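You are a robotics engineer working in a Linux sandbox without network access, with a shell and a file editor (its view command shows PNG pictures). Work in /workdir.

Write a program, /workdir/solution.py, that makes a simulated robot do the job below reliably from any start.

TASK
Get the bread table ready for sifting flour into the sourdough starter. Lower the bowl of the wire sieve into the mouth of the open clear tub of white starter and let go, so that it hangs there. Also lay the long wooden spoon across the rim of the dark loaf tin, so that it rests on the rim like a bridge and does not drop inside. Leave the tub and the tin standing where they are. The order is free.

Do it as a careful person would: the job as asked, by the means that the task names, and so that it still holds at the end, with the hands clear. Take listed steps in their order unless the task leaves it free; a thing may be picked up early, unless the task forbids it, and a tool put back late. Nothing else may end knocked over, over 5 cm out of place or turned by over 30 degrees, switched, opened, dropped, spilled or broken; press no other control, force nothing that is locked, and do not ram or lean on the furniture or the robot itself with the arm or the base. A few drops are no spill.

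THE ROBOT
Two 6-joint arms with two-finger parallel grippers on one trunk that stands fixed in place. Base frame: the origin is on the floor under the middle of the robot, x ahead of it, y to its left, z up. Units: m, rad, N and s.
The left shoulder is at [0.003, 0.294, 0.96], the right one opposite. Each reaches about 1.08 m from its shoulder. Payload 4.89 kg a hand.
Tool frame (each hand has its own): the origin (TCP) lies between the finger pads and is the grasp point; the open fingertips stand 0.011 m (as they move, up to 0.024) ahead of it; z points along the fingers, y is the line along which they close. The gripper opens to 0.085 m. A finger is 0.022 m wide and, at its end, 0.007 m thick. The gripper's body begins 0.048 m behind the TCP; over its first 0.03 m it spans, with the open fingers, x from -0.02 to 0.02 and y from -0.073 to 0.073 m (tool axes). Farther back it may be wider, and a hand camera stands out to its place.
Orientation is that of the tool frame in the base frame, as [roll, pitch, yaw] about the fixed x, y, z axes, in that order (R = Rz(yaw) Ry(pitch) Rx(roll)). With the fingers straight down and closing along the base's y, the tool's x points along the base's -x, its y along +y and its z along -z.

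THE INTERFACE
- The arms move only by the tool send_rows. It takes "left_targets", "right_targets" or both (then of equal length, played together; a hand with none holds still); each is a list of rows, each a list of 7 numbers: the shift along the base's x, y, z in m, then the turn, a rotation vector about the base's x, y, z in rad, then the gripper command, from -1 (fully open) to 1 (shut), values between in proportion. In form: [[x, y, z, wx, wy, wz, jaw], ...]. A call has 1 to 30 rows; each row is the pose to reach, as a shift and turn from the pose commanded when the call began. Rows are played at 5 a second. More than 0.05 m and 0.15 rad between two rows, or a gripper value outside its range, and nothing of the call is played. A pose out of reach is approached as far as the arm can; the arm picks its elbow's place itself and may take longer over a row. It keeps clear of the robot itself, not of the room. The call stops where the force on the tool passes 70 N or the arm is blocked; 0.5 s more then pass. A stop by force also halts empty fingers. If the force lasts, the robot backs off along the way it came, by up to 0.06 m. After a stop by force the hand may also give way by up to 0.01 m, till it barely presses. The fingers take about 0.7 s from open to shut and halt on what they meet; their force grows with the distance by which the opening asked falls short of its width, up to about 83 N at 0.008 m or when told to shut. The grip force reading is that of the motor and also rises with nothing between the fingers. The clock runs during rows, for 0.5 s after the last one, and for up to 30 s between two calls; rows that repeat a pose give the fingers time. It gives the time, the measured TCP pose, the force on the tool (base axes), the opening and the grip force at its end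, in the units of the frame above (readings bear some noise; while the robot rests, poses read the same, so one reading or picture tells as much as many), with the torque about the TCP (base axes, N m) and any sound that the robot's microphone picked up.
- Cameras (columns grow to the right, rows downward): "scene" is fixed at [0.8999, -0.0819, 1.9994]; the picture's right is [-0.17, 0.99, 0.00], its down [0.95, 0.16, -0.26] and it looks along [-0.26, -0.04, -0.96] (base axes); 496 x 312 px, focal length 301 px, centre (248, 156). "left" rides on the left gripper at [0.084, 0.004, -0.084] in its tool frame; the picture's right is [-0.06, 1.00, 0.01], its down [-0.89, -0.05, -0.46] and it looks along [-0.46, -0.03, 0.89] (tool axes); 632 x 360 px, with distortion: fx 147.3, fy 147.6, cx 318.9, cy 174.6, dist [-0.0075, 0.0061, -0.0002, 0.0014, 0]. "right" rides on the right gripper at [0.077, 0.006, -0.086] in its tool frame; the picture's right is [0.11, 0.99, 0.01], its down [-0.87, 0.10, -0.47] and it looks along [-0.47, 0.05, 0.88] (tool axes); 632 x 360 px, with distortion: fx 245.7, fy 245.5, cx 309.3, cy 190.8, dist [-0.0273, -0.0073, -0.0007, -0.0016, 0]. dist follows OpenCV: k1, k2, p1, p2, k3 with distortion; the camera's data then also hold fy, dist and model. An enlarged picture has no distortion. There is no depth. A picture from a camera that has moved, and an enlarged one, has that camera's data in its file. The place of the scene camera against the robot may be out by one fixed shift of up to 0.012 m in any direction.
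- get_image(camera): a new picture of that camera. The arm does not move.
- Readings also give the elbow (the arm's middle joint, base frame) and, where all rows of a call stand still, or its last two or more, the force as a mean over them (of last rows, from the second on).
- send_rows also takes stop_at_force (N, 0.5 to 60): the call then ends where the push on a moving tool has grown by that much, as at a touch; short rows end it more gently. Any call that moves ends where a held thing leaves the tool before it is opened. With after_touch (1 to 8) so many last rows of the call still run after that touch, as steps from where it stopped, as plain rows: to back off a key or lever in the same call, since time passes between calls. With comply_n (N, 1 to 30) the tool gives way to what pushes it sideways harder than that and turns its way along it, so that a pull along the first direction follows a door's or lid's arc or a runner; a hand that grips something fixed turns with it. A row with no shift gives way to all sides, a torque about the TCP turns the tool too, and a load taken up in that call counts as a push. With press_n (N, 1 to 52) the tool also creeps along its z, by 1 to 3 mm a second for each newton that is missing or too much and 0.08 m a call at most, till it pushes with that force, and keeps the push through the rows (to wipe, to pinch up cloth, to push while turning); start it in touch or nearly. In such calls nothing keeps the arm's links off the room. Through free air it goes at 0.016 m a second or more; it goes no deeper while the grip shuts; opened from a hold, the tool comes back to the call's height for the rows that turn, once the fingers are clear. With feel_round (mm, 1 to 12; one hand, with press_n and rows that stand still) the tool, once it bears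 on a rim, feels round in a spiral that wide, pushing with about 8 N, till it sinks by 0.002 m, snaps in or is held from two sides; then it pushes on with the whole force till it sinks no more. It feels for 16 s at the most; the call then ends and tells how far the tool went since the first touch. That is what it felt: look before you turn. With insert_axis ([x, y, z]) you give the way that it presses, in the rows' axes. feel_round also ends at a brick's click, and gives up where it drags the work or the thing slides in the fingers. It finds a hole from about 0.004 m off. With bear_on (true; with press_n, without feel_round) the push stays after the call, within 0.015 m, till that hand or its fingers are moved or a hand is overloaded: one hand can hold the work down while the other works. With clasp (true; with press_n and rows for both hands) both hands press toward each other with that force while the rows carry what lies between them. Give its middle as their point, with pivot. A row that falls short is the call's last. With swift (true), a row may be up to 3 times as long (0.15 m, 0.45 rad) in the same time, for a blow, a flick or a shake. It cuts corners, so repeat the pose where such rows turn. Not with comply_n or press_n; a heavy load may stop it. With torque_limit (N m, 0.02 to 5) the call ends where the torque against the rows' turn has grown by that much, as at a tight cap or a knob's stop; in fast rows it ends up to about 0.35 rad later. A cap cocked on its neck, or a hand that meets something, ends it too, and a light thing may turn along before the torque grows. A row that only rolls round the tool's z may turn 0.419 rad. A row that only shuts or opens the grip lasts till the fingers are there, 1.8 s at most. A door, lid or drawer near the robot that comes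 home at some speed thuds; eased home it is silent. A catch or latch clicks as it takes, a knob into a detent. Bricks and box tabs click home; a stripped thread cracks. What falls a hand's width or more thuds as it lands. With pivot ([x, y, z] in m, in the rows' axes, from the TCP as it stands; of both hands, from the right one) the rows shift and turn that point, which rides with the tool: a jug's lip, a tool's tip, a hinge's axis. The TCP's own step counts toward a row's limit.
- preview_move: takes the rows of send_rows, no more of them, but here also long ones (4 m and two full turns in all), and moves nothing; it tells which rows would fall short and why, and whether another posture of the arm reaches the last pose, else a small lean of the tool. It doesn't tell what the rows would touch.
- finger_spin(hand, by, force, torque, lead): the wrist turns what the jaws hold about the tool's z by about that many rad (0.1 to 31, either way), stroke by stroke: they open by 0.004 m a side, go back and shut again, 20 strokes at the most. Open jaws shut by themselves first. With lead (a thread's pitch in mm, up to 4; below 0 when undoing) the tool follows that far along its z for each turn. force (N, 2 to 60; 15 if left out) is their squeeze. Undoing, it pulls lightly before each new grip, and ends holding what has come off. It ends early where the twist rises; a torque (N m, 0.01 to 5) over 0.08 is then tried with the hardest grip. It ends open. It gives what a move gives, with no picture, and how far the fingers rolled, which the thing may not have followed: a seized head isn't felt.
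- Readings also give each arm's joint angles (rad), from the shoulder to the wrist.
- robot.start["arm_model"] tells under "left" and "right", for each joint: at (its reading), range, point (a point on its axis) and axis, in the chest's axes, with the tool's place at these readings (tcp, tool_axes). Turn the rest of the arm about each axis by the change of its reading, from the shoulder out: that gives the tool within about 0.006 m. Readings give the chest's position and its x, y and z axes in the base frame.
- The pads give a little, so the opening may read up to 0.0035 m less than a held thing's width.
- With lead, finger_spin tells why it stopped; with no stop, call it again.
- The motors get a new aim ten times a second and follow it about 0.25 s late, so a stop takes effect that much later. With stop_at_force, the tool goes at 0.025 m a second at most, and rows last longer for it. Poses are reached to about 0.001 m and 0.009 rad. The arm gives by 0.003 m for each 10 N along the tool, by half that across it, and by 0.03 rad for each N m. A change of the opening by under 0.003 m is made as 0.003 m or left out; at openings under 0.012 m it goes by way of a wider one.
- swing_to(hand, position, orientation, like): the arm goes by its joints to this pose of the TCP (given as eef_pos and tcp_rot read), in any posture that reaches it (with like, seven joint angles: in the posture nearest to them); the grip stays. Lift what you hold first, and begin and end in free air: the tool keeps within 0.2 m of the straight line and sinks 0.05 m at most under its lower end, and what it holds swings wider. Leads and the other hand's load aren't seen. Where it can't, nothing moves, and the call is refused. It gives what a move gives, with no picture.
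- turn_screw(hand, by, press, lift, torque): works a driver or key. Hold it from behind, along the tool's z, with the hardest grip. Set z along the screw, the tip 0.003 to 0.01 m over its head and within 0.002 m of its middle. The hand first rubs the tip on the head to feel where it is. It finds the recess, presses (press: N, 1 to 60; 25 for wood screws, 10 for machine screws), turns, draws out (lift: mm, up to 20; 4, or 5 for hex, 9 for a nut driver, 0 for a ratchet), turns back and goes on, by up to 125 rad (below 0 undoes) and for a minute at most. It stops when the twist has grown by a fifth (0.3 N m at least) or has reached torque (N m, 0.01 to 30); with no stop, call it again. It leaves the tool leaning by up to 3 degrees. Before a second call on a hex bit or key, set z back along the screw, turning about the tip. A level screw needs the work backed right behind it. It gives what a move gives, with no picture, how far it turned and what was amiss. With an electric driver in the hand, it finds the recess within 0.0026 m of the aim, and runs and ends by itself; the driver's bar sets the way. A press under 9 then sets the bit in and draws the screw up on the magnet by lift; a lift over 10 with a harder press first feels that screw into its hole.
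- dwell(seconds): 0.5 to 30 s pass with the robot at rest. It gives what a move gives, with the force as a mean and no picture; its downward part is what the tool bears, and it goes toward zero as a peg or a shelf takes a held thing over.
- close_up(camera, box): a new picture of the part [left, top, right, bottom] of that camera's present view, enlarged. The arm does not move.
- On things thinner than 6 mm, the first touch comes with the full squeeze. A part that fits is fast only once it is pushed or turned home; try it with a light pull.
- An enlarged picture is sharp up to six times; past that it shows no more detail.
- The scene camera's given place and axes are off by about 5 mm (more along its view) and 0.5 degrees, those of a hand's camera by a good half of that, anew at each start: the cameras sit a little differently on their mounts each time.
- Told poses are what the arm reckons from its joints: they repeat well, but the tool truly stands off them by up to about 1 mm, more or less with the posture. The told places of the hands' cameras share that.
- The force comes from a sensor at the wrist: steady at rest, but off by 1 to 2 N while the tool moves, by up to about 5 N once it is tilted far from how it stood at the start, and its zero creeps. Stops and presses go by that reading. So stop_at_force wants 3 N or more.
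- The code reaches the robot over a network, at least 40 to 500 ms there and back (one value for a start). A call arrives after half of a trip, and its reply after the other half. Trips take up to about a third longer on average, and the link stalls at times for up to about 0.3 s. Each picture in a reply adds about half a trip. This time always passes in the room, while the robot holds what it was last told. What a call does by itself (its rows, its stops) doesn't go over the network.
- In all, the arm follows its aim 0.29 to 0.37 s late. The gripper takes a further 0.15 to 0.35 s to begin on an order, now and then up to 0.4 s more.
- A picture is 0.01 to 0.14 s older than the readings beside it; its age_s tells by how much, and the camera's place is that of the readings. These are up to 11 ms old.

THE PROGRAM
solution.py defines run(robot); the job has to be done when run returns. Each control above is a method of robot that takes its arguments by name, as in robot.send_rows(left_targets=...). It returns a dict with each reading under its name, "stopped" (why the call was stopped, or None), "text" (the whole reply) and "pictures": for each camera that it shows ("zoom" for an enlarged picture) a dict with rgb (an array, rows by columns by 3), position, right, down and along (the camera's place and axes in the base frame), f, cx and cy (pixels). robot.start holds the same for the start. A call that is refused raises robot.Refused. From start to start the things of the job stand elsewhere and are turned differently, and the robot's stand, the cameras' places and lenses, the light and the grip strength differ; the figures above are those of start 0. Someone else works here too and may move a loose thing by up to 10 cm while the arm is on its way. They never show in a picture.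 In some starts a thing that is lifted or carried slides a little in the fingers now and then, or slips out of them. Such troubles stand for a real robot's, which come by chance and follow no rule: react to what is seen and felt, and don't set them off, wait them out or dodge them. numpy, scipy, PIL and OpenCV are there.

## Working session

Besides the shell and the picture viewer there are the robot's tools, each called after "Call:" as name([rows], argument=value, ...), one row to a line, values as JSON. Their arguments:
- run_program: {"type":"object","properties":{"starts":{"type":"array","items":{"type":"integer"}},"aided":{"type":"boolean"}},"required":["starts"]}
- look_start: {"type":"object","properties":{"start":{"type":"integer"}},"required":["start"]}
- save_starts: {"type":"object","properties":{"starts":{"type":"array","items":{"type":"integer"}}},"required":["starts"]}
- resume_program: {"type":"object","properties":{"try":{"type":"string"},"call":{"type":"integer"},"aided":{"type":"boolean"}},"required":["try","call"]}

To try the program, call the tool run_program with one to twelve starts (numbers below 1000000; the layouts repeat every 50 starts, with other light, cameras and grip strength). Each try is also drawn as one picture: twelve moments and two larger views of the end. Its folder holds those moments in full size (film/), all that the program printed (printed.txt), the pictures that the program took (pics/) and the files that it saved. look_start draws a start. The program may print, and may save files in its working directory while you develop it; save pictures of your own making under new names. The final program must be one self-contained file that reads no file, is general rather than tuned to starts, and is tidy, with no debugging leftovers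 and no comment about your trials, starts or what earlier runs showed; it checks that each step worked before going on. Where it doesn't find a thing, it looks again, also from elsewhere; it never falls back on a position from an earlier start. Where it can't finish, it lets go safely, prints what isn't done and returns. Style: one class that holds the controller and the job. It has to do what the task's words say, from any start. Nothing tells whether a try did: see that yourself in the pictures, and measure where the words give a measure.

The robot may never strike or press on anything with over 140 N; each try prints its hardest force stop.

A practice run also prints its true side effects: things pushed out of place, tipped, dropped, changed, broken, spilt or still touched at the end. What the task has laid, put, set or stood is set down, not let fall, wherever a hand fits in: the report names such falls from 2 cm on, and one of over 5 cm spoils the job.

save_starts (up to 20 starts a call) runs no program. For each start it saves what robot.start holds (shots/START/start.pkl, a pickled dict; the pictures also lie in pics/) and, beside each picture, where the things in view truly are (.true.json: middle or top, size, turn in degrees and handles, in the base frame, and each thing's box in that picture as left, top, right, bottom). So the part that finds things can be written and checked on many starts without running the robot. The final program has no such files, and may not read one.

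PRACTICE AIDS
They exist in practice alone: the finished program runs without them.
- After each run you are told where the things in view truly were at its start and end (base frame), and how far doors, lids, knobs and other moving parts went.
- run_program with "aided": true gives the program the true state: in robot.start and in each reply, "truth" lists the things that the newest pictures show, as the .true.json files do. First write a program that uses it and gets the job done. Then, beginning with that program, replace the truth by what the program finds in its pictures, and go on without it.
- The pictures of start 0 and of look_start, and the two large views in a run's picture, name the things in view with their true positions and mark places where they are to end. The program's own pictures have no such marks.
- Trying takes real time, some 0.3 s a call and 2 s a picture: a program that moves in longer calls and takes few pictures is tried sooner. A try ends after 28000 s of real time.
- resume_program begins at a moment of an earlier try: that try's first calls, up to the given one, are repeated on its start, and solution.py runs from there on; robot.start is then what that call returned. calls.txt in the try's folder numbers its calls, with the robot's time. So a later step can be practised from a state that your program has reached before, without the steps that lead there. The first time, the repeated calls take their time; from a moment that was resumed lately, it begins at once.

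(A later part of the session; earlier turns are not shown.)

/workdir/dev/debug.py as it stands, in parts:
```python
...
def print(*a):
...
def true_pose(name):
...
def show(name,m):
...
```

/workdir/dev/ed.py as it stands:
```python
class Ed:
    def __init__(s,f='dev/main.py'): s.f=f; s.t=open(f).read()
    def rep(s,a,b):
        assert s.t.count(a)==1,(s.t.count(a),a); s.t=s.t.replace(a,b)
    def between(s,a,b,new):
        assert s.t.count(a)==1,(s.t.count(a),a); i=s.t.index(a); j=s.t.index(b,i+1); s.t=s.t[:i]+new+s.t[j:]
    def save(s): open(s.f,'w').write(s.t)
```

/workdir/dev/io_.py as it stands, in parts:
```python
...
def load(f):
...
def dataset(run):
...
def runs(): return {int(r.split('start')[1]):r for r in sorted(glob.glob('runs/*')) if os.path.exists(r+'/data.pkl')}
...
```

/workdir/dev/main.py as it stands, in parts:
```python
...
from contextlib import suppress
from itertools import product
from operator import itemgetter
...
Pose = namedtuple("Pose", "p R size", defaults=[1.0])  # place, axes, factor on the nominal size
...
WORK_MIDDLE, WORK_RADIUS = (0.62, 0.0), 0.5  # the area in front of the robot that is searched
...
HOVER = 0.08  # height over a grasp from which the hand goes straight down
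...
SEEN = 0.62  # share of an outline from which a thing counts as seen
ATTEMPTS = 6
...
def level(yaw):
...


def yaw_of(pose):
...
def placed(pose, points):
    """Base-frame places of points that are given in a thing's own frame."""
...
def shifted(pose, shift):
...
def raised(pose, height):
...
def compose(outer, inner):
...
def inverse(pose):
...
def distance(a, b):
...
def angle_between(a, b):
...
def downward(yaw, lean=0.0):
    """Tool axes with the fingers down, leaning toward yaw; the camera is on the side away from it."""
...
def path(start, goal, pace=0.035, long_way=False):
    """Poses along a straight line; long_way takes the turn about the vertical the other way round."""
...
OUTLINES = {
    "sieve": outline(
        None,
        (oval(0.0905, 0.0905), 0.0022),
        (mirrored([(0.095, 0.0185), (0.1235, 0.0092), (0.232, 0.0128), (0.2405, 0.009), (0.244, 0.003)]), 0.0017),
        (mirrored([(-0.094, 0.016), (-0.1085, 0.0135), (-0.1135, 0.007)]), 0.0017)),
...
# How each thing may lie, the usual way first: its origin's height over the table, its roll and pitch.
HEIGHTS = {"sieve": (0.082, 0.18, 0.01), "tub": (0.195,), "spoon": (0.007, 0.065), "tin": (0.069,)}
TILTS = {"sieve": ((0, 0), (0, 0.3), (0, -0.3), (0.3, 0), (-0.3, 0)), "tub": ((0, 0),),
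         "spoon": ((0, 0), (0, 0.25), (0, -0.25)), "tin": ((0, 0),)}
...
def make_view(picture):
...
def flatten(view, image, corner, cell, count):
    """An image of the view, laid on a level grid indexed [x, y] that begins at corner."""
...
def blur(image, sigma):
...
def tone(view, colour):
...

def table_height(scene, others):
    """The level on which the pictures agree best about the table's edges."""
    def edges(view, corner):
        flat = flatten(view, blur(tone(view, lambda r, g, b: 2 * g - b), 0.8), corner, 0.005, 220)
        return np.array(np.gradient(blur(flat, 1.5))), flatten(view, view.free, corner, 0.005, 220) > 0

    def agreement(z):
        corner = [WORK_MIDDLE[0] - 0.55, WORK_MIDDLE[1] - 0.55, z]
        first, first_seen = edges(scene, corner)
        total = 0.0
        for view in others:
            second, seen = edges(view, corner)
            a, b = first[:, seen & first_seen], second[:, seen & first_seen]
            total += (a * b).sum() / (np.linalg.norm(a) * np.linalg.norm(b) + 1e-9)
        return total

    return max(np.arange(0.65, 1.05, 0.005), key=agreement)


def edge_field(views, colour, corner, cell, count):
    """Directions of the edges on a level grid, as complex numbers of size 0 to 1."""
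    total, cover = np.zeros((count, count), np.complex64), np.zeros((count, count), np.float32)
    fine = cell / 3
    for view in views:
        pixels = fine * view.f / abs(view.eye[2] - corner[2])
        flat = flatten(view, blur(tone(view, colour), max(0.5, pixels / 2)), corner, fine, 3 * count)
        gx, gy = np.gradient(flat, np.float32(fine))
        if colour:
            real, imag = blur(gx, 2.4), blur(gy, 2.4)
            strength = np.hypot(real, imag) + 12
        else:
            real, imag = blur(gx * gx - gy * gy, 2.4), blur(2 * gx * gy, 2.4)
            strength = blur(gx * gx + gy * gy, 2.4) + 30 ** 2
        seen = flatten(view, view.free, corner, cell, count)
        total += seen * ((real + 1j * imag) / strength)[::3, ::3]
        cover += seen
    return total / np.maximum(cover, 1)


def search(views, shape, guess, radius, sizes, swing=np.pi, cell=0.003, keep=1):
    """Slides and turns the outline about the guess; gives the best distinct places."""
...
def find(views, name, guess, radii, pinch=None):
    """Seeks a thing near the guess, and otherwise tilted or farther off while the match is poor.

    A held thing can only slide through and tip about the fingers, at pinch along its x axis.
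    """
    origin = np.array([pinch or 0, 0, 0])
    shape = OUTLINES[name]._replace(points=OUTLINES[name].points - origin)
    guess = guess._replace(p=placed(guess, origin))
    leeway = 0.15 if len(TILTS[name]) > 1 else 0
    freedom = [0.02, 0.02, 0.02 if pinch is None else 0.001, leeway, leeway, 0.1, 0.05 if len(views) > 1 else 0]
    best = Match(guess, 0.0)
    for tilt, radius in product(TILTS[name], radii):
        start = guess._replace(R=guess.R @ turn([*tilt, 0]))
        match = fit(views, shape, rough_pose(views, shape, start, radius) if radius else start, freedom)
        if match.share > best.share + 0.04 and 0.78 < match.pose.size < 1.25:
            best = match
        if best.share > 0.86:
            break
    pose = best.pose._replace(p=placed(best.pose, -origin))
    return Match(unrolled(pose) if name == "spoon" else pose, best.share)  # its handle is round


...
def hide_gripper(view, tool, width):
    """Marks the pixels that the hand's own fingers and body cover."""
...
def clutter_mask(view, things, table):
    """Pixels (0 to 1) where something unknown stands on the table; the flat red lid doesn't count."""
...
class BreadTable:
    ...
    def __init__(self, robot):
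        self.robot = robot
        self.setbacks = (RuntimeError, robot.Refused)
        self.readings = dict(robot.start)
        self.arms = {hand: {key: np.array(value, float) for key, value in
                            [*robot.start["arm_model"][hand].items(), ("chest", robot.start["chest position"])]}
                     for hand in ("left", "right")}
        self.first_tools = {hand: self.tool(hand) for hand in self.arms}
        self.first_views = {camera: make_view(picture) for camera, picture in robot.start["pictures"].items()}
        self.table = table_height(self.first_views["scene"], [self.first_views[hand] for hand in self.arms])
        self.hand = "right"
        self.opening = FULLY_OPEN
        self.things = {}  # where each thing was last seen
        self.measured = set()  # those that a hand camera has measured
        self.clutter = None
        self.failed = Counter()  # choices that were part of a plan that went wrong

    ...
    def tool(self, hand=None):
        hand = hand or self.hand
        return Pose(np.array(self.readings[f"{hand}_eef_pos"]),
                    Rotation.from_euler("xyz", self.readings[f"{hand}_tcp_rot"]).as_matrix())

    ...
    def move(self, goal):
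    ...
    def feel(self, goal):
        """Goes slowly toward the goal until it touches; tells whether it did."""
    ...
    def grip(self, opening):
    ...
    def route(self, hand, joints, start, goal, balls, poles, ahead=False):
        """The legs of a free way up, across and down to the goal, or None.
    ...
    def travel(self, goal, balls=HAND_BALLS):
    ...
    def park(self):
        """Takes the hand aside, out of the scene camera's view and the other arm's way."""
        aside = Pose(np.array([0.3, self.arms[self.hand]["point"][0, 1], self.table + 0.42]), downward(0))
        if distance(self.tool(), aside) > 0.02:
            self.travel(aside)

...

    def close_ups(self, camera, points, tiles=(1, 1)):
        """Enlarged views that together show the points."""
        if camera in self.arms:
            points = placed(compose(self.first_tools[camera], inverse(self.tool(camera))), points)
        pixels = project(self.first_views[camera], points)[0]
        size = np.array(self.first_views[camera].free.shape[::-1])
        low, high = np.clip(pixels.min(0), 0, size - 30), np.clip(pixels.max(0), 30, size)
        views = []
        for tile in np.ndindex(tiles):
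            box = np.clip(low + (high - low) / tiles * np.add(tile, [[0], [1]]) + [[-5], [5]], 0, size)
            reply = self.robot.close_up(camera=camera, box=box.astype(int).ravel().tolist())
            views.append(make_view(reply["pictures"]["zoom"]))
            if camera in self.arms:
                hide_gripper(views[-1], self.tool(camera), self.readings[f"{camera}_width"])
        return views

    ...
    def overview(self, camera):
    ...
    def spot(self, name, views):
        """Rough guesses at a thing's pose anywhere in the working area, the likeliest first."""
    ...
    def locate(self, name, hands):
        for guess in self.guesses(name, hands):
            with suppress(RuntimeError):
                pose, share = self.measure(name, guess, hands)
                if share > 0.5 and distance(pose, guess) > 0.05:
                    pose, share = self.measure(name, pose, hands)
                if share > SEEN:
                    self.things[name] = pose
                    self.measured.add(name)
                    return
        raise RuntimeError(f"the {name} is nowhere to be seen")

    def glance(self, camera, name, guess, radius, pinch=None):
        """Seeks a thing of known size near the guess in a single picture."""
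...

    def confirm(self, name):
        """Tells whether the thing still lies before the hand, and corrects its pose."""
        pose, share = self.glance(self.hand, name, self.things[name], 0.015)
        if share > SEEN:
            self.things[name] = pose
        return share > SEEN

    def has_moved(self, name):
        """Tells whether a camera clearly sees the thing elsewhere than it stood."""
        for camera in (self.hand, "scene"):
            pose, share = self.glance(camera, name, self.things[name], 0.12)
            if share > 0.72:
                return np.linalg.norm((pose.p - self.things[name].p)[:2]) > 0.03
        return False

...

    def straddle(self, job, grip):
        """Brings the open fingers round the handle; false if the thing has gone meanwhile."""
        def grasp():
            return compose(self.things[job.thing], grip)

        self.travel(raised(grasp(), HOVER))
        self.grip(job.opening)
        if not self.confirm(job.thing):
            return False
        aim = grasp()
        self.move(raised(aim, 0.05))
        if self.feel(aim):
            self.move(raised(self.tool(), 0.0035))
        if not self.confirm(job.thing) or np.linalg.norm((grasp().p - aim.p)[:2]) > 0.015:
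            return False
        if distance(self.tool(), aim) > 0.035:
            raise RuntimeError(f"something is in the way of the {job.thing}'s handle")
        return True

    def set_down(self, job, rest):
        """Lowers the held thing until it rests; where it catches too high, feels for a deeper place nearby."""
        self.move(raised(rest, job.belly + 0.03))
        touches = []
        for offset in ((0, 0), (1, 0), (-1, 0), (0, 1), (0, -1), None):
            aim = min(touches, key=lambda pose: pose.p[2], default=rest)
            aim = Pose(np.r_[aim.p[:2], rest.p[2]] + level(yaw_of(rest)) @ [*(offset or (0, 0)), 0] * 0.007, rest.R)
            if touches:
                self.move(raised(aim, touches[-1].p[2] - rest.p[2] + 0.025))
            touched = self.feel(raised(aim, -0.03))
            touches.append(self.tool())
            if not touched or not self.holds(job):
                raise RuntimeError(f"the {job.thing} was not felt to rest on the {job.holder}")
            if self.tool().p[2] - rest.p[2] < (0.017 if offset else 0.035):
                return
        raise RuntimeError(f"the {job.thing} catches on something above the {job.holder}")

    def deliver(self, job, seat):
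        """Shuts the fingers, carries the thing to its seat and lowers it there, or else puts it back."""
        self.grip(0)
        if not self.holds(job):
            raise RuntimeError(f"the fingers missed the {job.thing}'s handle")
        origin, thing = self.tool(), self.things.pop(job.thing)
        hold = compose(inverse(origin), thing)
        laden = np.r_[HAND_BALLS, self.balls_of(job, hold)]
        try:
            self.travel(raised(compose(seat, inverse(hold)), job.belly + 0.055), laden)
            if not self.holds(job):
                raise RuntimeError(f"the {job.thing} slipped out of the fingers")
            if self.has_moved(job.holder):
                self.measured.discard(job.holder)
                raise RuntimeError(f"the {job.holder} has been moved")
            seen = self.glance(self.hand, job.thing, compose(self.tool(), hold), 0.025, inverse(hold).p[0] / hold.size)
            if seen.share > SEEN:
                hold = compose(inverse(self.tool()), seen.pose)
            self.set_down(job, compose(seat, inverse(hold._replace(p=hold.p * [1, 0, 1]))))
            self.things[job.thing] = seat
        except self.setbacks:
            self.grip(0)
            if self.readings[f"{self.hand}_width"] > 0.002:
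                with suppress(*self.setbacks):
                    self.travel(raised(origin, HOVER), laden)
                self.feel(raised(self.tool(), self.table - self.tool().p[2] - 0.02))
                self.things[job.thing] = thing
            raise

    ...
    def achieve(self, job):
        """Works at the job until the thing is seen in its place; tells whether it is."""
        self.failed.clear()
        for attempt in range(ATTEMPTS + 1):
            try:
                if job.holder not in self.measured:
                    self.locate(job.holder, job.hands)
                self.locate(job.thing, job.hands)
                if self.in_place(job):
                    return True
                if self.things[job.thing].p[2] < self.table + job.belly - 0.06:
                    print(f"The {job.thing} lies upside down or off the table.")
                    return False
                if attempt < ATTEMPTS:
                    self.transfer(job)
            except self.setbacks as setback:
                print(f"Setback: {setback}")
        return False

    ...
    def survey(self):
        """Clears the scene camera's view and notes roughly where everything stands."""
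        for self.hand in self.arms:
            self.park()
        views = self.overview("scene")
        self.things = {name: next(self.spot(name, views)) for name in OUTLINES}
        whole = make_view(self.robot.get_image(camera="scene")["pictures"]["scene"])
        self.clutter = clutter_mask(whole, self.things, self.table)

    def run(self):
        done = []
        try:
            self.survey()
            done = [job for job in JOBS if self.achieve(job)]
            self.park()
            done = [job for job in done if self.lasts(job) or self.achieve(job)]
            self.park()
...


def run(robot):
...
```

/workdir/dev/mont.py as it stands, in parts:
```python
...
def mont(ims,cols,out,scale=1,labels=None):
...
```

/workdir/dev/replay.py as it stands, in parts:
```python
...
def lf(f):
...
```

```bash
cd /workdir && grep -E "survey|tin" runs/013_start72/log.txt | head -10 | cut -c1-140; cat > dev/stats.py <<'E'
import sys,glob,re,numpy as np,collections
np.set_printoptions(linewidth=200,suppress=True)
S=collections.defaultdict(list); odd=[]
for pat in sys.argv[1:]:
  for f in sorted(glob.glob(f'runs/{pat}*/log.txt')):
    st=f.split('/')[1].replace('_start',':'); phase='pre'
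    for l in open(f):
        m=re.match(r'\[(\d+)\] (measure|glance) (\w+) (\w+) share ([\d.]+).*rpy \[(.*?)\](?:.*ERR \[(.*?)\] (-?\d+)%)?',l)
        if ' plan ' in l: phase='pick'
        if 'grip 0 ->' in l: phase='held'
        if phase=='held' and re.search(r'grip 0\.0',l): phase='post'
        if m and m[2]=='measure' and m[4]=='tin': phase='pre'
        if m: S[(m[4],m[2],'scene' if m[3]=='scene' else 'hand',phase)].append((float(m[5]),st+'/'+m[1],np.array((m[7] or '0 0 0').split(),float)))
        m=re.match(r'\[(\d+)\] feel (\w+) short (-?\d+)',l)
        if m and phase=='held' and not 15<int(m[3])<45: odd.append(f'{st}/{m[1]} feel {m[2]} {m[3]}')
        m=re.match(r'\[(\d+)\] route.*top ([\d.]+)',l)
        if m and float(m[2])<.15: odd.append(f'{st}/{m[1]} low {m[2]}')
for k in sorted(S):
    v=sorted(S[k],key=lambda x:x[0]); E=np.array([x[2] for x in v]); w=np.hypot(E[:,0],E[:,1])
    print(*k,len(v),'med',v[len(v)//2][0],'low',[(x[0],x[1]) for x in v[:3]],'maxxy',round(w.max()),v[w.argmax()][1],'z',E[:,2].min(),E[:,2].max())
print(odd)
E
python3 dev/stats.py 013; python3 - <<'E'
import sys; sys.path.insert(0,'dev')
import cv2,glob; from mont import mont
F=sorted(glob.glob('runs/013_start72/find*.jpg'))[8:10]+sorted(glob.glob('runs/013_start72/pics/*scene.png'))[-1:]+['runs/013_start72/pics/000_left.png']
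mont([cv2.imread(f) for f in F],2,'dev/m1.png',1)
E
```

```text
[9] survey table 0.710 err -108 sieve 106 tub 110 spoon 109 tin 116 (4s)
[64] measure left tin share 0.40 p [ 0.806 -0.07   0.887] rpy [   0    0 -141] size 0.85 ERR [21 29 -2] -17% (0s)
[75] measure left tin share 0.41 p [ 0.805 -0.067  0.889] rpy [   0    0 -141] size 0.81 ERR [20 32  0] -21% (0s)
[79] measure left tin share 0.28 p [ 0.82  -0.07   0.858] rpy [   0    0 -141] size 0.98 ERR [ 35  29 -31] -4% (0s)
[87] measure left tin share 0.51 p [ 0.88  -0.247  0.764] rpy [   0    0 -141] size 0.86 ERR [  95 -148 -125] -15% (0s)
[93] measure left tin share 0.00 p [ 0.88  -0.247  0.764] rpy [   0    0 -141] size 0.86 ERR [  95 -148 -125] -15% (0s)
[99] measure left tin share 0.37 p [ 0.978 -0.099  0.825] rpy [  0   0 -51] size 0.88 ERR [193   0 -64] -14% (0s)
[110] measure left tin share 0.00 p [0.964 0.004 0.779] rpy [  0   0 -52] size 0.89 ERR [ 179  103 -110] -13% (0s)
[115] measure left tin share 0.26 p [ 0.855 -0.074  0.795] rpy [   0    0 -141] size 1.02 ERR [ 70  25 -94] -0% (0s)
Setback: the tin is nowhere to be seen
sieve glance hand held 12 med 0.98 low [(0.92, '013:67/31'), (0.95, '013:68/32'), (0.98, '013:63/49')] maxxy 9 013:70/31 z 10.0 17.0
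sieve glance hand pick 25 med 0.98 low [(0.4, '013:63/22'), (0.91, '013:71/22'), (0.95, '013:62/22')] maxxy 62 013:63/22 z -7.0 59.0
sieve glance scene post 11 med 0.97 low [(0.95, '013:63/97'), (0.96, '013:64/83'), (0.96, '013:68/79')] maxxy 25 013:69/78 z 7.0 23.0
sieve glance scene pre 1 med 1.0 low [(1.0, '013:72/403')] maxxy 23 013:72/403 z 14.0 14.0
sieve measure hand pick 2 med 0.95 low [(0.94, '013:63/30'), (0.95, '013:63/34')] maxxy 8 013:63/30 z 57.0 60.0
sieve measure hand post 12 med 0.94 low [(0.81, '013:71/43'), (0.84, '013:68/43'), (0.91, '013:66/41')] maxxy 9 013:64/42 z 7.0 15.0
sieve measure hand pre 13 med 0.96 low [(0.89, '013:71/17'), (0.89, '013:73/17'), (0.93, '013:72/32')] maxxy 8 013:62/17 z -8.0 4.0
spoon glance hand held 12 med 1.0 low [(0.32, '013:67/66'), (1.0, '013:62/67'), (1.0, '013:63/86')] maxxy 25 013:67/66 z -7.0 25.0
spoon glance hand pick 24 med 1.0 low [(0.69, '013:67/60'), (0.98, '013:62/61'), (0.98, '013:67/93')] maxxy 60 013:67/60 z -7.0 13.0
spoon glance scene post 11 med 0.98 low [(0.88, '013:62/79'), (0.88, '013:63/98'), (0.9, '013:66/78')] maxxy 26 013:67/114 z -15.0 6.0
spoon measure hand post 13 med 0.97 low [(0.82, '013:66/75'), (0.86, '013:62/76'), (0.87, '013:68/77')] maxxy 7 013:65/79 z -2.0 7.0
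spoon measure hand pre 11 med 0.99 low [(0.98, '013:67/51'), (0.98, '013:69/52'), (0.99, '013:62/52')] maxxy 4 013:71/55 z -4.0 6.0
tin glance hand held 12 med 0.89 low [(0.87, '013:63/85'), (0.87, '013:65/69'), (0.87, '013:70/65')] maxxy 4 013:71/69 z -3.0 9.0
tin measure hand pre 61 med 0.4 low [(0.0, '013:72/93'), (0.0, '013:72/110'), (0.0, '013:72/159')] maxxy 444 013:72/388 z -144.0 8.0
tub glance hand held 12 med 0.73 low [(0.57, '013:62/30'), (0.6, '013:67/29'), (0.61, '013:71/30')] maxxy 8 013:62/30 z -4.0 5.0
tub glance scene held 6 med 0.73 low [(0.66, '013:71/31'), (0.68, '013:62/31'), (0.69, '013:63/48')] maxxy 24 013:67/30 z -18.0 18.0
tub measure hand pre 14 med 0.88 low [(0.36, '013:72/13'), (0.6, '013:72/24'), (0.65, '013:62/13')] maxxy 40 013:72/13 z -103.0 11.0
['013:64/35 feel True 45', '013:67/68 feel True 63', '013:67/70 feel True 61', '013:67/72 feel True 63', '013:67/74 feel True 61', '013:67/76 feel True 61', '013:67/78 feel True 61']
```

View /workdir/dev/m1.png

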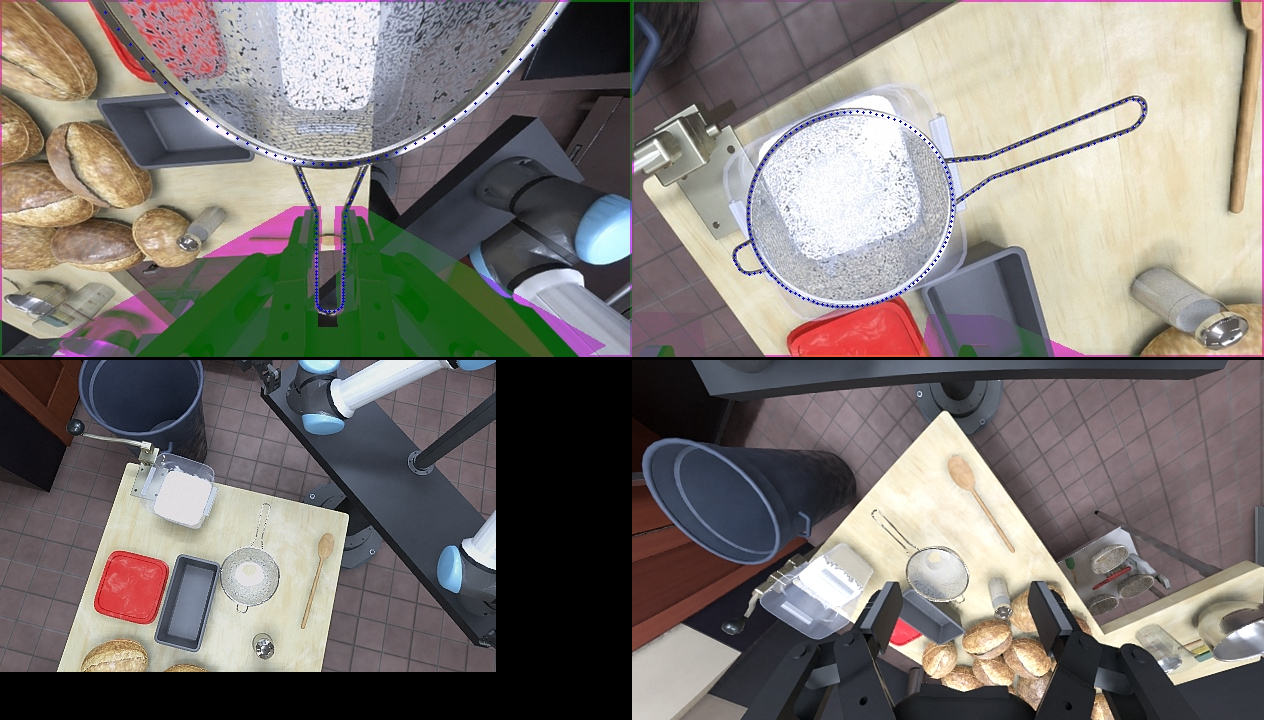

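```bash
cd /workdir && export OMP_NUM_THREADS=1 && sed -n '4,12p' runs/013_start63/log.txt | cut -c1-130; sed -n '/plan left/,$p' runs/013_start67/log.txt | grep -v route | cut -c1-130 | head -20; python3 - <<'E'
import pickle,json,numpy as np
o=[]
for s in range(40):
    st=pickle.load(open(f'shots/{s}/start.pkl','rb')); T=json.load(open(f'shots/{s}/pics/000_scene.true.json'))
    T=T if isinstance(T,list) else T['things']
    zt=[t for t in T if t['name']=='starter tub'][0]['foot_top_z'][0]; o.append((round(zt,2),round(st['left_eef_pos'][2]-zt,2)))
print(sorted(set(o)))
E
```

```text
[17] plan right along[0.147] side[0] lean[0] seat[0.    4.712] (0s)
[21] grip 0.054 -> 0.0539 0.0 (0s)
[22] glance right sieve share 0.40 p [ 0.646 -0.028  0.876] rpy [  -1  -12 -148] size 0.90 ERR [ -4 -62  49] 0% (1s)
[23] grip 0.054 -> 0.0539 0.2 (0s)
[30] measure right sieve share 0.94 p [0.643 0.03  0.887] rpy [   4   21 -137] size 0.89 ERR [-7 -3 60] -0% (1s)
[34] measure right sieve share 0.95 p [0.643 0.031 0.884] rpy [   5   21 -137] size 0.90 ERR [-7 -2 57] 0% (0s)
[34] plan right along[0.147] side[0] lean[0] seat[0.    4.712] (0s)
[38] grip 0.054 -> 0.0539 0.1 (0s)
[39] glance right sieve share 0.98 p [0.639 0.028 0.885] rpy [   5   21 -137] size 0.90 ERR [-11  -5  57] 0% (0s)
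[51] plan left along[0.02] side[3.142] lean[0] seat[ 0.    -1.571] (0s)
[55] grip 0.043 -> 0.0432 0.1 (0s)
[56] glance left spoon share 1.00 p [0.44  0.152 0.904] rpy [   0    0 -131] size 1.02 ERR [ 1  2 -2] 0% (0s)
[58] feel True short 15 (0s)
[60] glance left spoon share 0.69 p [0.447 0.149 0.919] rpy [   0  -16 -132] size 1.02 ERR [38 46 13] 0% (0s)
[61] grip 0 -> 0.0119 95.4 (0s)
[65] glance left tin share 0.98 p [0.807 0.066 0.97 ] rpy [   0    0 -131] size 1.02 ERR [1 1 0] 0% (0s)
[66] glance left spoon share 0.32 p [0.787 0.086 1.033] rpy [  0 -14 135] size 1.02 ERR [ 18 -18  25] 0% (0s)
[68] feel True short 63 (0s)
[70] feel True short 61 (0s)
[72] feel True short 63 (0s)
[74] feel True short 61 (0s)
[76] feel True short 61 (0s)
[78] feel True short 61 (0s)
[79] grip 0.043 -> 0.0429 0.0 (0s)
[85] measure left spoon share 0.95 p [0.734 0.119 0.965] rpy [  0  26 141] size 1.00 ERR [1 1 0] -2% (1s)
[89] measure left spoon share 0.99 p [0.736 0.117 0.964] rpy [  0  27 141] size 1.04 ERR [ 3 -1 -1] 2% (0s)
[89] plan left along[0.02] side[3.142] lean[0] seat[ 0.    -1.571] (0s)
[92] grip 0.043 -> 0.0432 0.1 (0s)
[93] glance left spoon share 0.98 p [0.737 0.116 0.963] rpy [  0  27 141] size 1.04 ERR [ 4 -2 -2] 2% (0s)
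[(0.78, 0.49), (0.79, 0.41), (0.79, 0.44), (0.8, 0.41), (0.8, 0.44), (0.8, 0.45), (0.8, 0.46), (0.81, 0.41), (0.81, 0.43), (0.81, 0.5), (0.82, 0.38), (0.82, 0.42), (0.82, 0.44), (0.83, 0.41), (0.83, 0.43), (0.84, 0.38), (0.88, 0.41), (0.89, 0.39), (0.89, 0.43), (0.9, 0.39), (0.9, 0.4), (0.9, 0.43), (0.91, 0.39), (0.91, 0.4), (0.92, 0.4), (0.92, 0.43), (0.93, 0.4)]
```

Call:
save_starts(starts=[72,100,101,102,103,104,105,106,107,108,109,110,111,112,113,114,115,116,117,118])

```text
shots/72: start.pkl, pics/000_scene.true.json, pics/000_right.true.json, pics/000_left.true.json
shots/100: start.pkl, pics/000_scene.true.json, pics/000_right.true.json, pics/000_left.true.json
shots/101: start.pkl, pics/000_scene.true.json, pics/000_right.true.json, pics/000_left.true.json
shots/102: start.pkl, pics/000_scene.true.json, pics/000_right.true.json, pics/000_left.true.json
shots/103: start.pkl, pics/000_scene.true.json, pics/000_right.true.json, pics/000_left.true.json
shots/104: start.pkl, pics/000_scene.true.json, pics/000_right.true.json, pics/000_left.true.json
shots/105: start.pkl, pics/000_scene.true.json, pics/000_right.true.json, pics/000_left.true.json
shots/106: start.pkl, pics/000_scene.true.json, pics/000_right.true.json, pics/000_left.true.json
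shots/107: start.pkl, pics/000_scene.true.json, pics/000_right.true.json, pics/000_left.true.json
shots/108: start.pkl, pics/000_scene.true.json, pics/000_right.true.json, pics/000_left.true.json
shots/109: start.pkl, pics/000_scene.true.json, pics/000_right.true.json, pics/000_left.true.json
shots/110: start.pkl, pics/000_scene.true.json, pics/000_right.true.json, pics/000_left.true.json
shots/111: start.pkl, pics/000_scene.true.json, pics/000_right.true.json, pics/000_left.true.json
shots/112: start.pkl, pics/000_scene.true.json, pics/000_right.true.json, pics/000_left.true.json
shots/113: start.pkl, pics/000_scene.true.json, pics/000_right.true.json, pics/000_left.true.json
shots/114: start.pkl, pics/000_scene.true.json, pics/000_right.true.json, pics/000_left.true.json
shots/115: start.pkl, pics/000_scene.true.json, pics/000_right.true.json, pics/000_left.true.json
shots/116: start.pkl, pics/000_scene.true.json, pics/000_right.true.json, pics/000_left.true.json
shots/117: start.pkl, pics/000_scene.true.json, pics/000_right.true.json, pics/000_left.true.json
shots/118: start.pkl, pics/000_scene.true.json, pics/000_right.true.json, pics/000_left.true.json
```

Call:
save_starts(starts=[119,120,121,122,123,124,125,126,127,128,129,130,131,132,133,134,135,136,137,138])

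```text
shots/119: start.pkl, pics/000_scene.true.json, pics/000_right.true.json, pics/000_left.true.json
shots/120: start.pkl, pics/000_scene.true.json, pics/000_right.true.json, pics/000_left.true.json
shots/121: start.pkl, pics/000_scene.true.json, pics/000_right.true.json, pics/000_left.true.json
shots/122: start.pkl, pics/000_scene.true.json, pics/000_right.true.json, pics/000_left.true.json
shots/123: start.pkl, pics/000_scene.true.json, pics/000_right.true.json, pics/000_left.true.json
shots/124: start.pkl, pics/000_scene.true.json, pics/000_right.true.json, pics/000_left.true.json
shots/125: start.pkl, pics/000_scene.true.json, pics/000_right.true.json, pics/000_left.true.json
shots/126: start.pkl, pics/000_scene.true.json, pics/000_right.true.json, pics/000_left.true.json
shots/127: start.pkl, pics/000_scene.true.json, pics/000_right.true.json, pics/000_left.true.json
shots/128: start.pkl, pics/000_scene.true.json, pics/000_right.true.json, pics/000_left.true.json
shots/129: start.pkl, pics/000_scene.true.json, pics/000_right.true.json, pics/000_left.true.json
shots/130: start.pkl, pics/000_scene.true.json, pics/000_right.true.json, pics/000_left.true.json
shots/131: start.pkl, pics/000_scene.true.json, pics/000_right.true.json, pics/000_left.true.json
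shots/132: start.pkl, pics/000_scene.true.json, pics/000_right.true.json, pics/000_left.true.json
shots/133: start.pkl, pics/000_scene.true.json, pics/000_right.true.json, pics/000_left.true.json
shots/134: start.pkl, pics/000_scene.true.json, pics/000_right.true.json, pics/000_left.true.json
shots/135: start.pkl, pics/000_scene.true.json, pics/000_right.true.json, pics/000_left.true.json
shots/136: start.pkl, pics/000_scene.true.json, pics/000_right.true.json, pics/000_left.true.json
shots/137: start.pkl, pics/000_scene.true.json, pics/000_right.true.json, pics/000_left.true.json
shots/138: start.pkl, pics/000_scene.true.json, pics/000_right.true.json, pics/000_left.true.json
```

```bash
cd /workdir && export OMP_NUM_THREADS=1 && cat > dev/t7.py <<'E'
import sys,json,os; sys.path.insert(0,'dev')
from replay import *
from itertools import combinations
from multiprocessing import Pool
Zs=np.arange(.65,1.05,.005)
def curves(V,sat,sig,color):
    out=[]
    T=[blur(tone(v,color),.8) for v in V]
    for z in Zs:
        corner=[.62-.55,-.55,z]; E=[]
        for v,t in zip(V,T):
            g=np.array(np.gradient(blur(flatten(v,t,corner,.005,220),sig)))
            if sat: g=g/(np.hypot(*g)+sat)
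            E.append((g,flatten(v,v.free,corner,.005,220)>0))
        row=[]
        for (a,sa),(b,sb) in combinations(E,2):
            a,b=a[:,sa&sb],b[:,sa&sb]; row.append((a*b).sum()/(np.linalg.norm(a)*np.linalg.norm(b)+1e-9))
        out.append(row)
    return np.array(out)
VAR=[(0,1.5,lambda r,g,b:2*g-b),(.02,1.5,lambda r,g,b:2*g-b),(.02,1.5,lambda r,g,b:g),(.05,2.5,lambda r,g,b:g),(.01,1.5,lambda r,g,b:r-g)]
def job(s):
    st=pickle.load(open(f'shots/{s}/start.pkl','rb')); T=sum([(lambda T:T if isinstance(T,list) else T['things'])(json.load(open(f))) for f in glob.glob(f'shots/{s}/pics/*.true.json')],[])
    zt=[t for t in T if t['name']=='starter tub'][0]['foot_top_z'][0]
    V=[make_view(st['pictures'][c]) for c in ('scene','left','right')]
    for v,h in zip(V[1:],('left','right')): hide_gripper(v,Pose(np.array(st[h+'_eef_pos']),Rotation.from_euler('xyz',st[h+'_tcp_rot']).as_matrix()),.085)
    return s,zt,[curves(V,*v) for v in VAR]
if __name__=='__main__':
    with Pool(2) as P: O=P.map(job,sorted(map(int,os.listdir('shots'))))
    pickle.dump(O,open('dev/t7.pkl','wb'))
    def rep(name,f):
        E=[];M=[]
        for s,zt,C in O:
            c=f(C); z=Zs[c.argmax()]; E.append(z-zt); M.append(c[abs(Zs-zt)>.05].max()/c[abs(Zs-zt)<=.03].max())
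        E=np.array(E)*1000; k=np.argsort(M)[::-1][:4]
        print(name,E.mean().round(),E.std().round(),E.min().round(),E.max().round(),[(O[i][0],round(float(M[i]),2)) for i in k])
    for i in range(len(VAR)):
        rep(f'{i} scene',lambda C:C[i][:,:2].sum(1)); rep(f'{i} lr',lambda C:C[i][:,2]); rep(f'{i} all',lambda C:C[i].sum(1))
    rep('2+4',lambda C:C[2].sum(1)+C[4].sum(1))
E
python3 dev/t7.py
```

```text
0 scene 5.0 23.0 -147.0 28.0 [(72, 1.38), (134, 1.02), (130, 0.95), (15, 0.92)]
0 lr -5.0 16.0 -130.0 17.0 [(106, 1.02), (102, 0.85), (104, 0.85), (115, 0.77)]
0 all 4.0 9.0 -13.0 27.0 [(102, 0.81), (104, 0.8), (106, 0.8), (2, 0.74)]
1 scene 9.0 25.0 -139.0 33.0 [(111, 1.05), (134, 1.01), (132, 0.92), (8, 0.9)]
1 lr -1.0 9.0 -23.0 20.0 [(104, 0.95), (111, 0.93), (102, 0.93), (35, 0.93)]
1 all 10.0 8.0 -9.0 27.0 [(111, 0.97), (104, 0.92), (106, 0.84), (134, 0.83)]
2 scene 12.0 9.0 -10.0 33.0 [(111, 0.95), (134, 0.91), (8, 0.89), (15, 0.86)]
2 lr 1.0 9.0 -23.0 21.0 [(104, 0.93), (102, 0.91), (35, 0.87), (121, 0.86)]
2 all 9.0 8.0 -8.0 27.0 [(111, 0.85), (106, 0.84), (104, 0.77), (134, 0.75)]
3 scene 12.0 10.0 -10.0 32.0 [(134, 0.96), (106, 0.91), (39, 0.87), (121, 0.86)]
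3 lr -1.0 10.0 -28.0 21.0 [(104, 0.97), (102, 0.97), (121, 0.94), (106, 0.91)]
3 all 8.0 8.0 -8.0 27.0 [(106, 0.9), (104, 0.86), (134, 0.85), (121, 0.82)]
4 scene 12.0 23.0 -174.0 33.0 [(111, 1.31), (15, 1.0), (5, 0.87), (106, 0.85)]
4 lr 10.0 15.0 -77.0 55.0 [(133, 1.39), (6, 1.14), (12, 1.0), (5, 0.89)]
4 all 13.0 7.0 -3.0 27.0 [(111, 0.86), (106, 0.84), (28, 0.79), (100, 0.76)]
2+4 11.0 7.0 -3.0 27.0 [(106, 0.84), (111, 0.83), (100, 0.73), (28, 0.7)]
```

```bash
cd /workdir && python3 - <<'E'
import sys; sys.path.insert(0,'dev')
from ed import Ed
e=Ed()
e.between('def table_height(','def edge_field(','''def table_height(views):
    """The level on which the views, pair by pair, agree best about the edges that they show."""
    tones = [blur(tone(view, lambda r, g, b: 2 * g - b), 0.8) for view in views]

    def agreement(z):
        grid = ([WORK_MIDDLE[0] - 0.55, WORK_MIDDLE[1] - 0.55, z], 0.005, 220)
        maps = [(np.array(np.gradient(blur(flatten(view, image, *grid), 1.5))), flatten(view, view.free, *grid))
                for view, image in zip(views, tones)]
        total = 0.0
        for (a, a_seen), (b, b_seen) in combinations(maps, 2):
            a, b = a * (a_seen & b_seen), b * (a_seen & b_seen)
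            total += (a * b).sum() / (np.linalg.norm(a) * np.linalg.norm(b) + 1e-9)
        return total

    return max(np.arange(0.65, 1.05, 0.005), key=agreement)


''')
e.rep('from itertools import product','from itertools import combinations, product')
e.rep('''        self.table = table_height(self.first_views["scene"], [self.first_views[hand] for hand in self.arms])
''','''        self.table = 0.0  # its height, once surveyed
''')
e.rep('{camera: make_view(picture) for camera, picture in robot.start["pictures"].items()}','{camera: self.view(camera, picture) for camera, picture in robot.start["pictures"].items()}')
e.rep('''        aside = Pose(np.array([0.3, self.arms[self.hand]["point"][0, 1], self.table + 0.42]), downward(0))
''','''        side, height = self.arms[self.hand]["point"][0, 1], self.first_tools[self.hand].p[2]
        aside = Pose(np.array([0.3, side, height]), downward(0))
''')
e.rep('''            views.append(make_view(reply["pictures"]["zoom"]))
            if camera in self.arms:
                hide_gripper(views[-1], self.tool(camera), self.readings[f"{camera}_width"])
''','''            views.append(self.view(camera, reply["pictures"]["zoom"]))
''')
e.rep('''    def close_ups(''','''    def view(self, camera, picture=None):
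        """The view in a picture just taken by the camera, or else in a new one."""
        view = make_view(picture or self.robot.get_image(camera=camera)["pictures"][camera])
        if camera in self.arms:
            hide_gripper(view, self.tool(camera), self.readings[f"{camera}_width"])
        return view

    def close_ups(''')
e.between('        views = self.overview("scene")\n        self.things','    def run(self)','''        whole = self.view("scene")
        self.table = table_height([whole, *map(self.first_views.get, self.arms), *map(self.view, self.arms)])
        views = self.overview("scene")
        self.things = {name: next(self.spot(name, views)) for name in OUTLINES}
        self.clutter = clutter_mask(whole, self.things, self.table)

''')
e.rep('''                    self.locate(job.holder, job.hands)
''','''                    holder = self.locate(job.holder, job.hands)
                    self.table = holder.p[2] - holder.size * HEIGHTS[job.holder][0]
''')
e.rep('''                    self.measured.add(name)
                    return
''','''                    self.measured.add(name)
                    return pose
''')
e.rep('"tub": (0.195,)','"tub": (0.2,)')
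e.rep('''    for tilt, radius in product(TILTS[name], radii):''','''    tilts = TILTS[name] if len(views) > 1 or pinch is not None else TILTS[name][:1]
    for tilt, radius in product(tilts, radii):''')
e.rep('''            if seen.share > SEEN:
                hold = compose(inverse(self.tool()), seen.pose)
''','''            if seen.share < 0.5:
                raise RuntimeError(f"the {job.thing} doesn't lie in the fingers as it should")
            hold = compose(inverse(self.tool()), seen.pose)
''')
e.save()
E
cat dev/main.py dev/debug.py > solution.py; export OMP_NUM_THREADS=1; cat > dev/t8.py <<'E'
import sys; sys.path.insert(0,'dev')
from replay import *
from io_ import dataset,runs,true_pose,load
from multiprocessing import Pool
def dv(d):
    v=make_view(load(d['file'])); hide_gripper(v,Pose(*d['pose'][d['cam']]),d['width'][d['cam']]); return v
def job(a):
    s,r=a; D={d['tag']:d for d in dataset(r)}; out=[]
    for name in ('sieve','spoon'):
      for t in ('hover','at'):
        d=D.get(name+'_'+t)
        if d is None: continue
        g=Pose(*true_pose(d,name)); v=dv(d); side=int(d['pose'][d['cam']][1][:,0]@g.R[:,0]*(1 if name=='spoon' else -1)>0)
        if np.linalg.norm((d['pose'][d['cam']][0]-placed(g,[.147 if name=='sieve' else .02,0,0]))[:2])>.02: continue
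        out.append((name,t,side,[find([v],name,shifted(g,g.R[:,0]*dx),(0,.015)).share for dx in (.004,-.09,-.05,.05,.09)]))
    return out
with Pool(2) as P: O=sum(P.map(job,runs().items()),[])
for k in sorted({o[:3] for o in O}):
    A=np.array([o[3] for o in O if o[:3]==k]); print(k,len(A),'in place min',np.sort(A[:,0])[:2].round(2),'moved max',A[:,1:].max(0).round(2))
E
python3 dev/t8.py
```

```text
('sieve', 'at', 0) 3 in place min [0.84 0.97] moved max [0.71 0.76 0.73 0.64]
('sieve', 'at', 1) 23 in place min [0.69 0.7 ] moved max [0.56 0.69 0.63 0.66]
('sieve', 'hover', 0) 2 in place min [0.84 0.91] moved max [0.19 0.53 0.41 0.23]
('sieve', 'hover', 1) 22 in place min [0.66 0.73] moved max [0.56 0.64 0.85 0.31]
('spoon', 'at', 0) 5 in place min [0.96 0.98] moved max [0.6  1.   0.93 0.77]
('spoon', 'at', 1) 14 in place min [0.97 1.  ] moved max [0.75 1.   1.   0.74]
('spoon', 'hover', 0) 7 in place min [0.99 1.  ] moved max [0.52 1.   0.96 0.64]
('spoon', 'hover', 1) 16 in place min [1. 1.] moved max [0.48 1.   1.   0.8 ]
```

```bash
cd /workdir && export OMP_NUM_THREADS=1; cat > dev/t8.py <<'E'
import sys,re; sys.path.insert(0,'dev')
from replay import *
from multiprocessing import Pool
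def job(f):
    V,n,g,r,T=lf(f)
    if r not in((0,.015),((0,.015),None)): return []
    m=find(V,n,g,(0,.015))
    if np.linalg.norm((T.p-g.p)[:2])>.02: return []
    side=int((V[0].eye-placed(g,[.147 if n=='sieve' else .02,0,0]))@g.R[:,0]*(1 if n=='spoon' else -1)>0)
    t='hover' if V[0].eye[2]-g.p[2]>.135 else 'at'
    out=[(n,t,side,'in',m.share,distance(m.pose,g),angle_between(m.pose,g))]
    for d in ((-.09,0),(-.07,0),(-.05,0),(.05,0),(.07,0),(.09,0),(0,.05),(.04,-.04),(-.04,.03)):
        h=shifted(g,level(yaw_of(g))@[*d,0]); k=find(V,n,h,(0,.015))
        out.append((n,t,side,'moved',k.share,distance(k.pose,h),angle_between(k.pose,h)))
    return out
with Pool(2) as P: O=sum(P.map(job,glob.glob('runs/01[23]*/find*.pkl')),[])
for k in sorted({o[:3] for o in O}):
    A=np.array([o[4:] for o in O if o[:4]==(*k,'in')]); B=np.array([o[4:] for o in O if o[:4]==(*k,'moved')]); ok=(B[:,1]<.02)&(B[:,2]<.12)
    print(k,len(A),'in place min',np.sort(A[:,0])[:2].round(2),A[:,1:].max(0).round(3),'moved',len(B),np.sort(B[ok,0])[::-1][:4].round(2),'any',np.sort(B[:,0])[::-1][:3].round(2))
E
python3 dev/t8.py
```

```text
('sieve', 'at', 0) 7 in place min [0.85 0.88] [0.006 0.041] moved 63 [0.86 0.84 0.83 0.79] any [1.   0.95 0.86]
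('sieve', 'at', 1) 19 in place min [0.94 0.95] [0.005 0.041] moved 171 [0.76 0.68 0.68 0.67] any [0.76 0.71 0.71]
('sieve', 'hover', 0) 5 in place min [0.91 0.93] [0.003 0.074] moved 45 [0.58 0.58 0.52 0.51] any [0.99 0.89 0.66]
('sieve', 'hover', 1) 17 in place min [0.91 0.93] [0.015 0.044] moved 153 [0.69 0.67 0.63 0.62] any [0.93 0.7  0.69]
('spoon', 'at', 1) 25 in place min [0.98 0.98] [0.007 0.023] moved 225 [0.85 0.82 0.78 0.77] any [1. 1. 1.]
('spoon', 'hover', 0) 2 in place min [0.99 0.99] [0.005 0.027] moved 18 [0.55 0.55 0.55 0.54] any [0.99 0.89 0.55]
('spoon', 'hover', 1) 25 in place min [1. 1.] [0.01  0.033] moved 225 [0.79 0.79 0.77 0.74] any [1. 1. 1.]
```

```bash
cd /workdir && python3 - <<'E'
import sys; sys.path.insert(0,'dev')
from ed import Ed
e=Ed()
e.between('    def confirm(','    def has_moved(','''    def confirm(self, name, tolerance):
        """Tells whether the thing still lies before the hand, and if so corrects its pose."""
        known = self.things[name]
        pose, share = self.glance(self.hand, name, known, 0.015)
        if share < self.sure or distance(pose, known) > tolerance or angle_between(pose, known) > 0.15:
            return False
        self.things[name] = pose
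        return True

''')
e.between('    def straddle(','    def set_down(','''    def straddle(self, job, grip):
        """Brings the open fingers round the handle; false if the thing has gone meanwhile."""
        self.travel(raised(compose(self.things[job.thing], grip), HOVER))
        self.grip(job.opening)
        if not self.confirm(job.thing, tolerance=0.03):
            return False
        grasp = compose(self.things[job.thing], grip)
        self.move(raised(grasp, 0.05))
        if self.feel(grasp):
            self.move(raised(self.tool(), 0.0035))
        if not self.confirm(job.thing, tolerance=0.015):
            return False
        if distance(self.tool(), grasp) > 0.035:
            raise RuntimeError(f"something is in the way of the {job.thing}'s handle")
        return True

''')
e.rep('if seen.share < 0.5:','if seen.share < self.sure - 0.1:')
e.rep('''        self.clutter = None
''','''        self.clutter = None  # where other things stand, as a mask on the scene camera's picture
        self.sure = 1.0  # share of its outline that a thing has to show just before it is taken
''')
e.rep('''        for attempt in range(ATTEMPTS + 1):
''','''        for attempt in range(ATTEMPTS + 1):
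            self.sure = 0.86 - 0.07 * attempt  # a dim picture must not hold the job up for good
''')
e.save()
E
cat dev/main.py dev/debug.py > solution.py; python3 -c "import solution"
```

```text
(no output)
```

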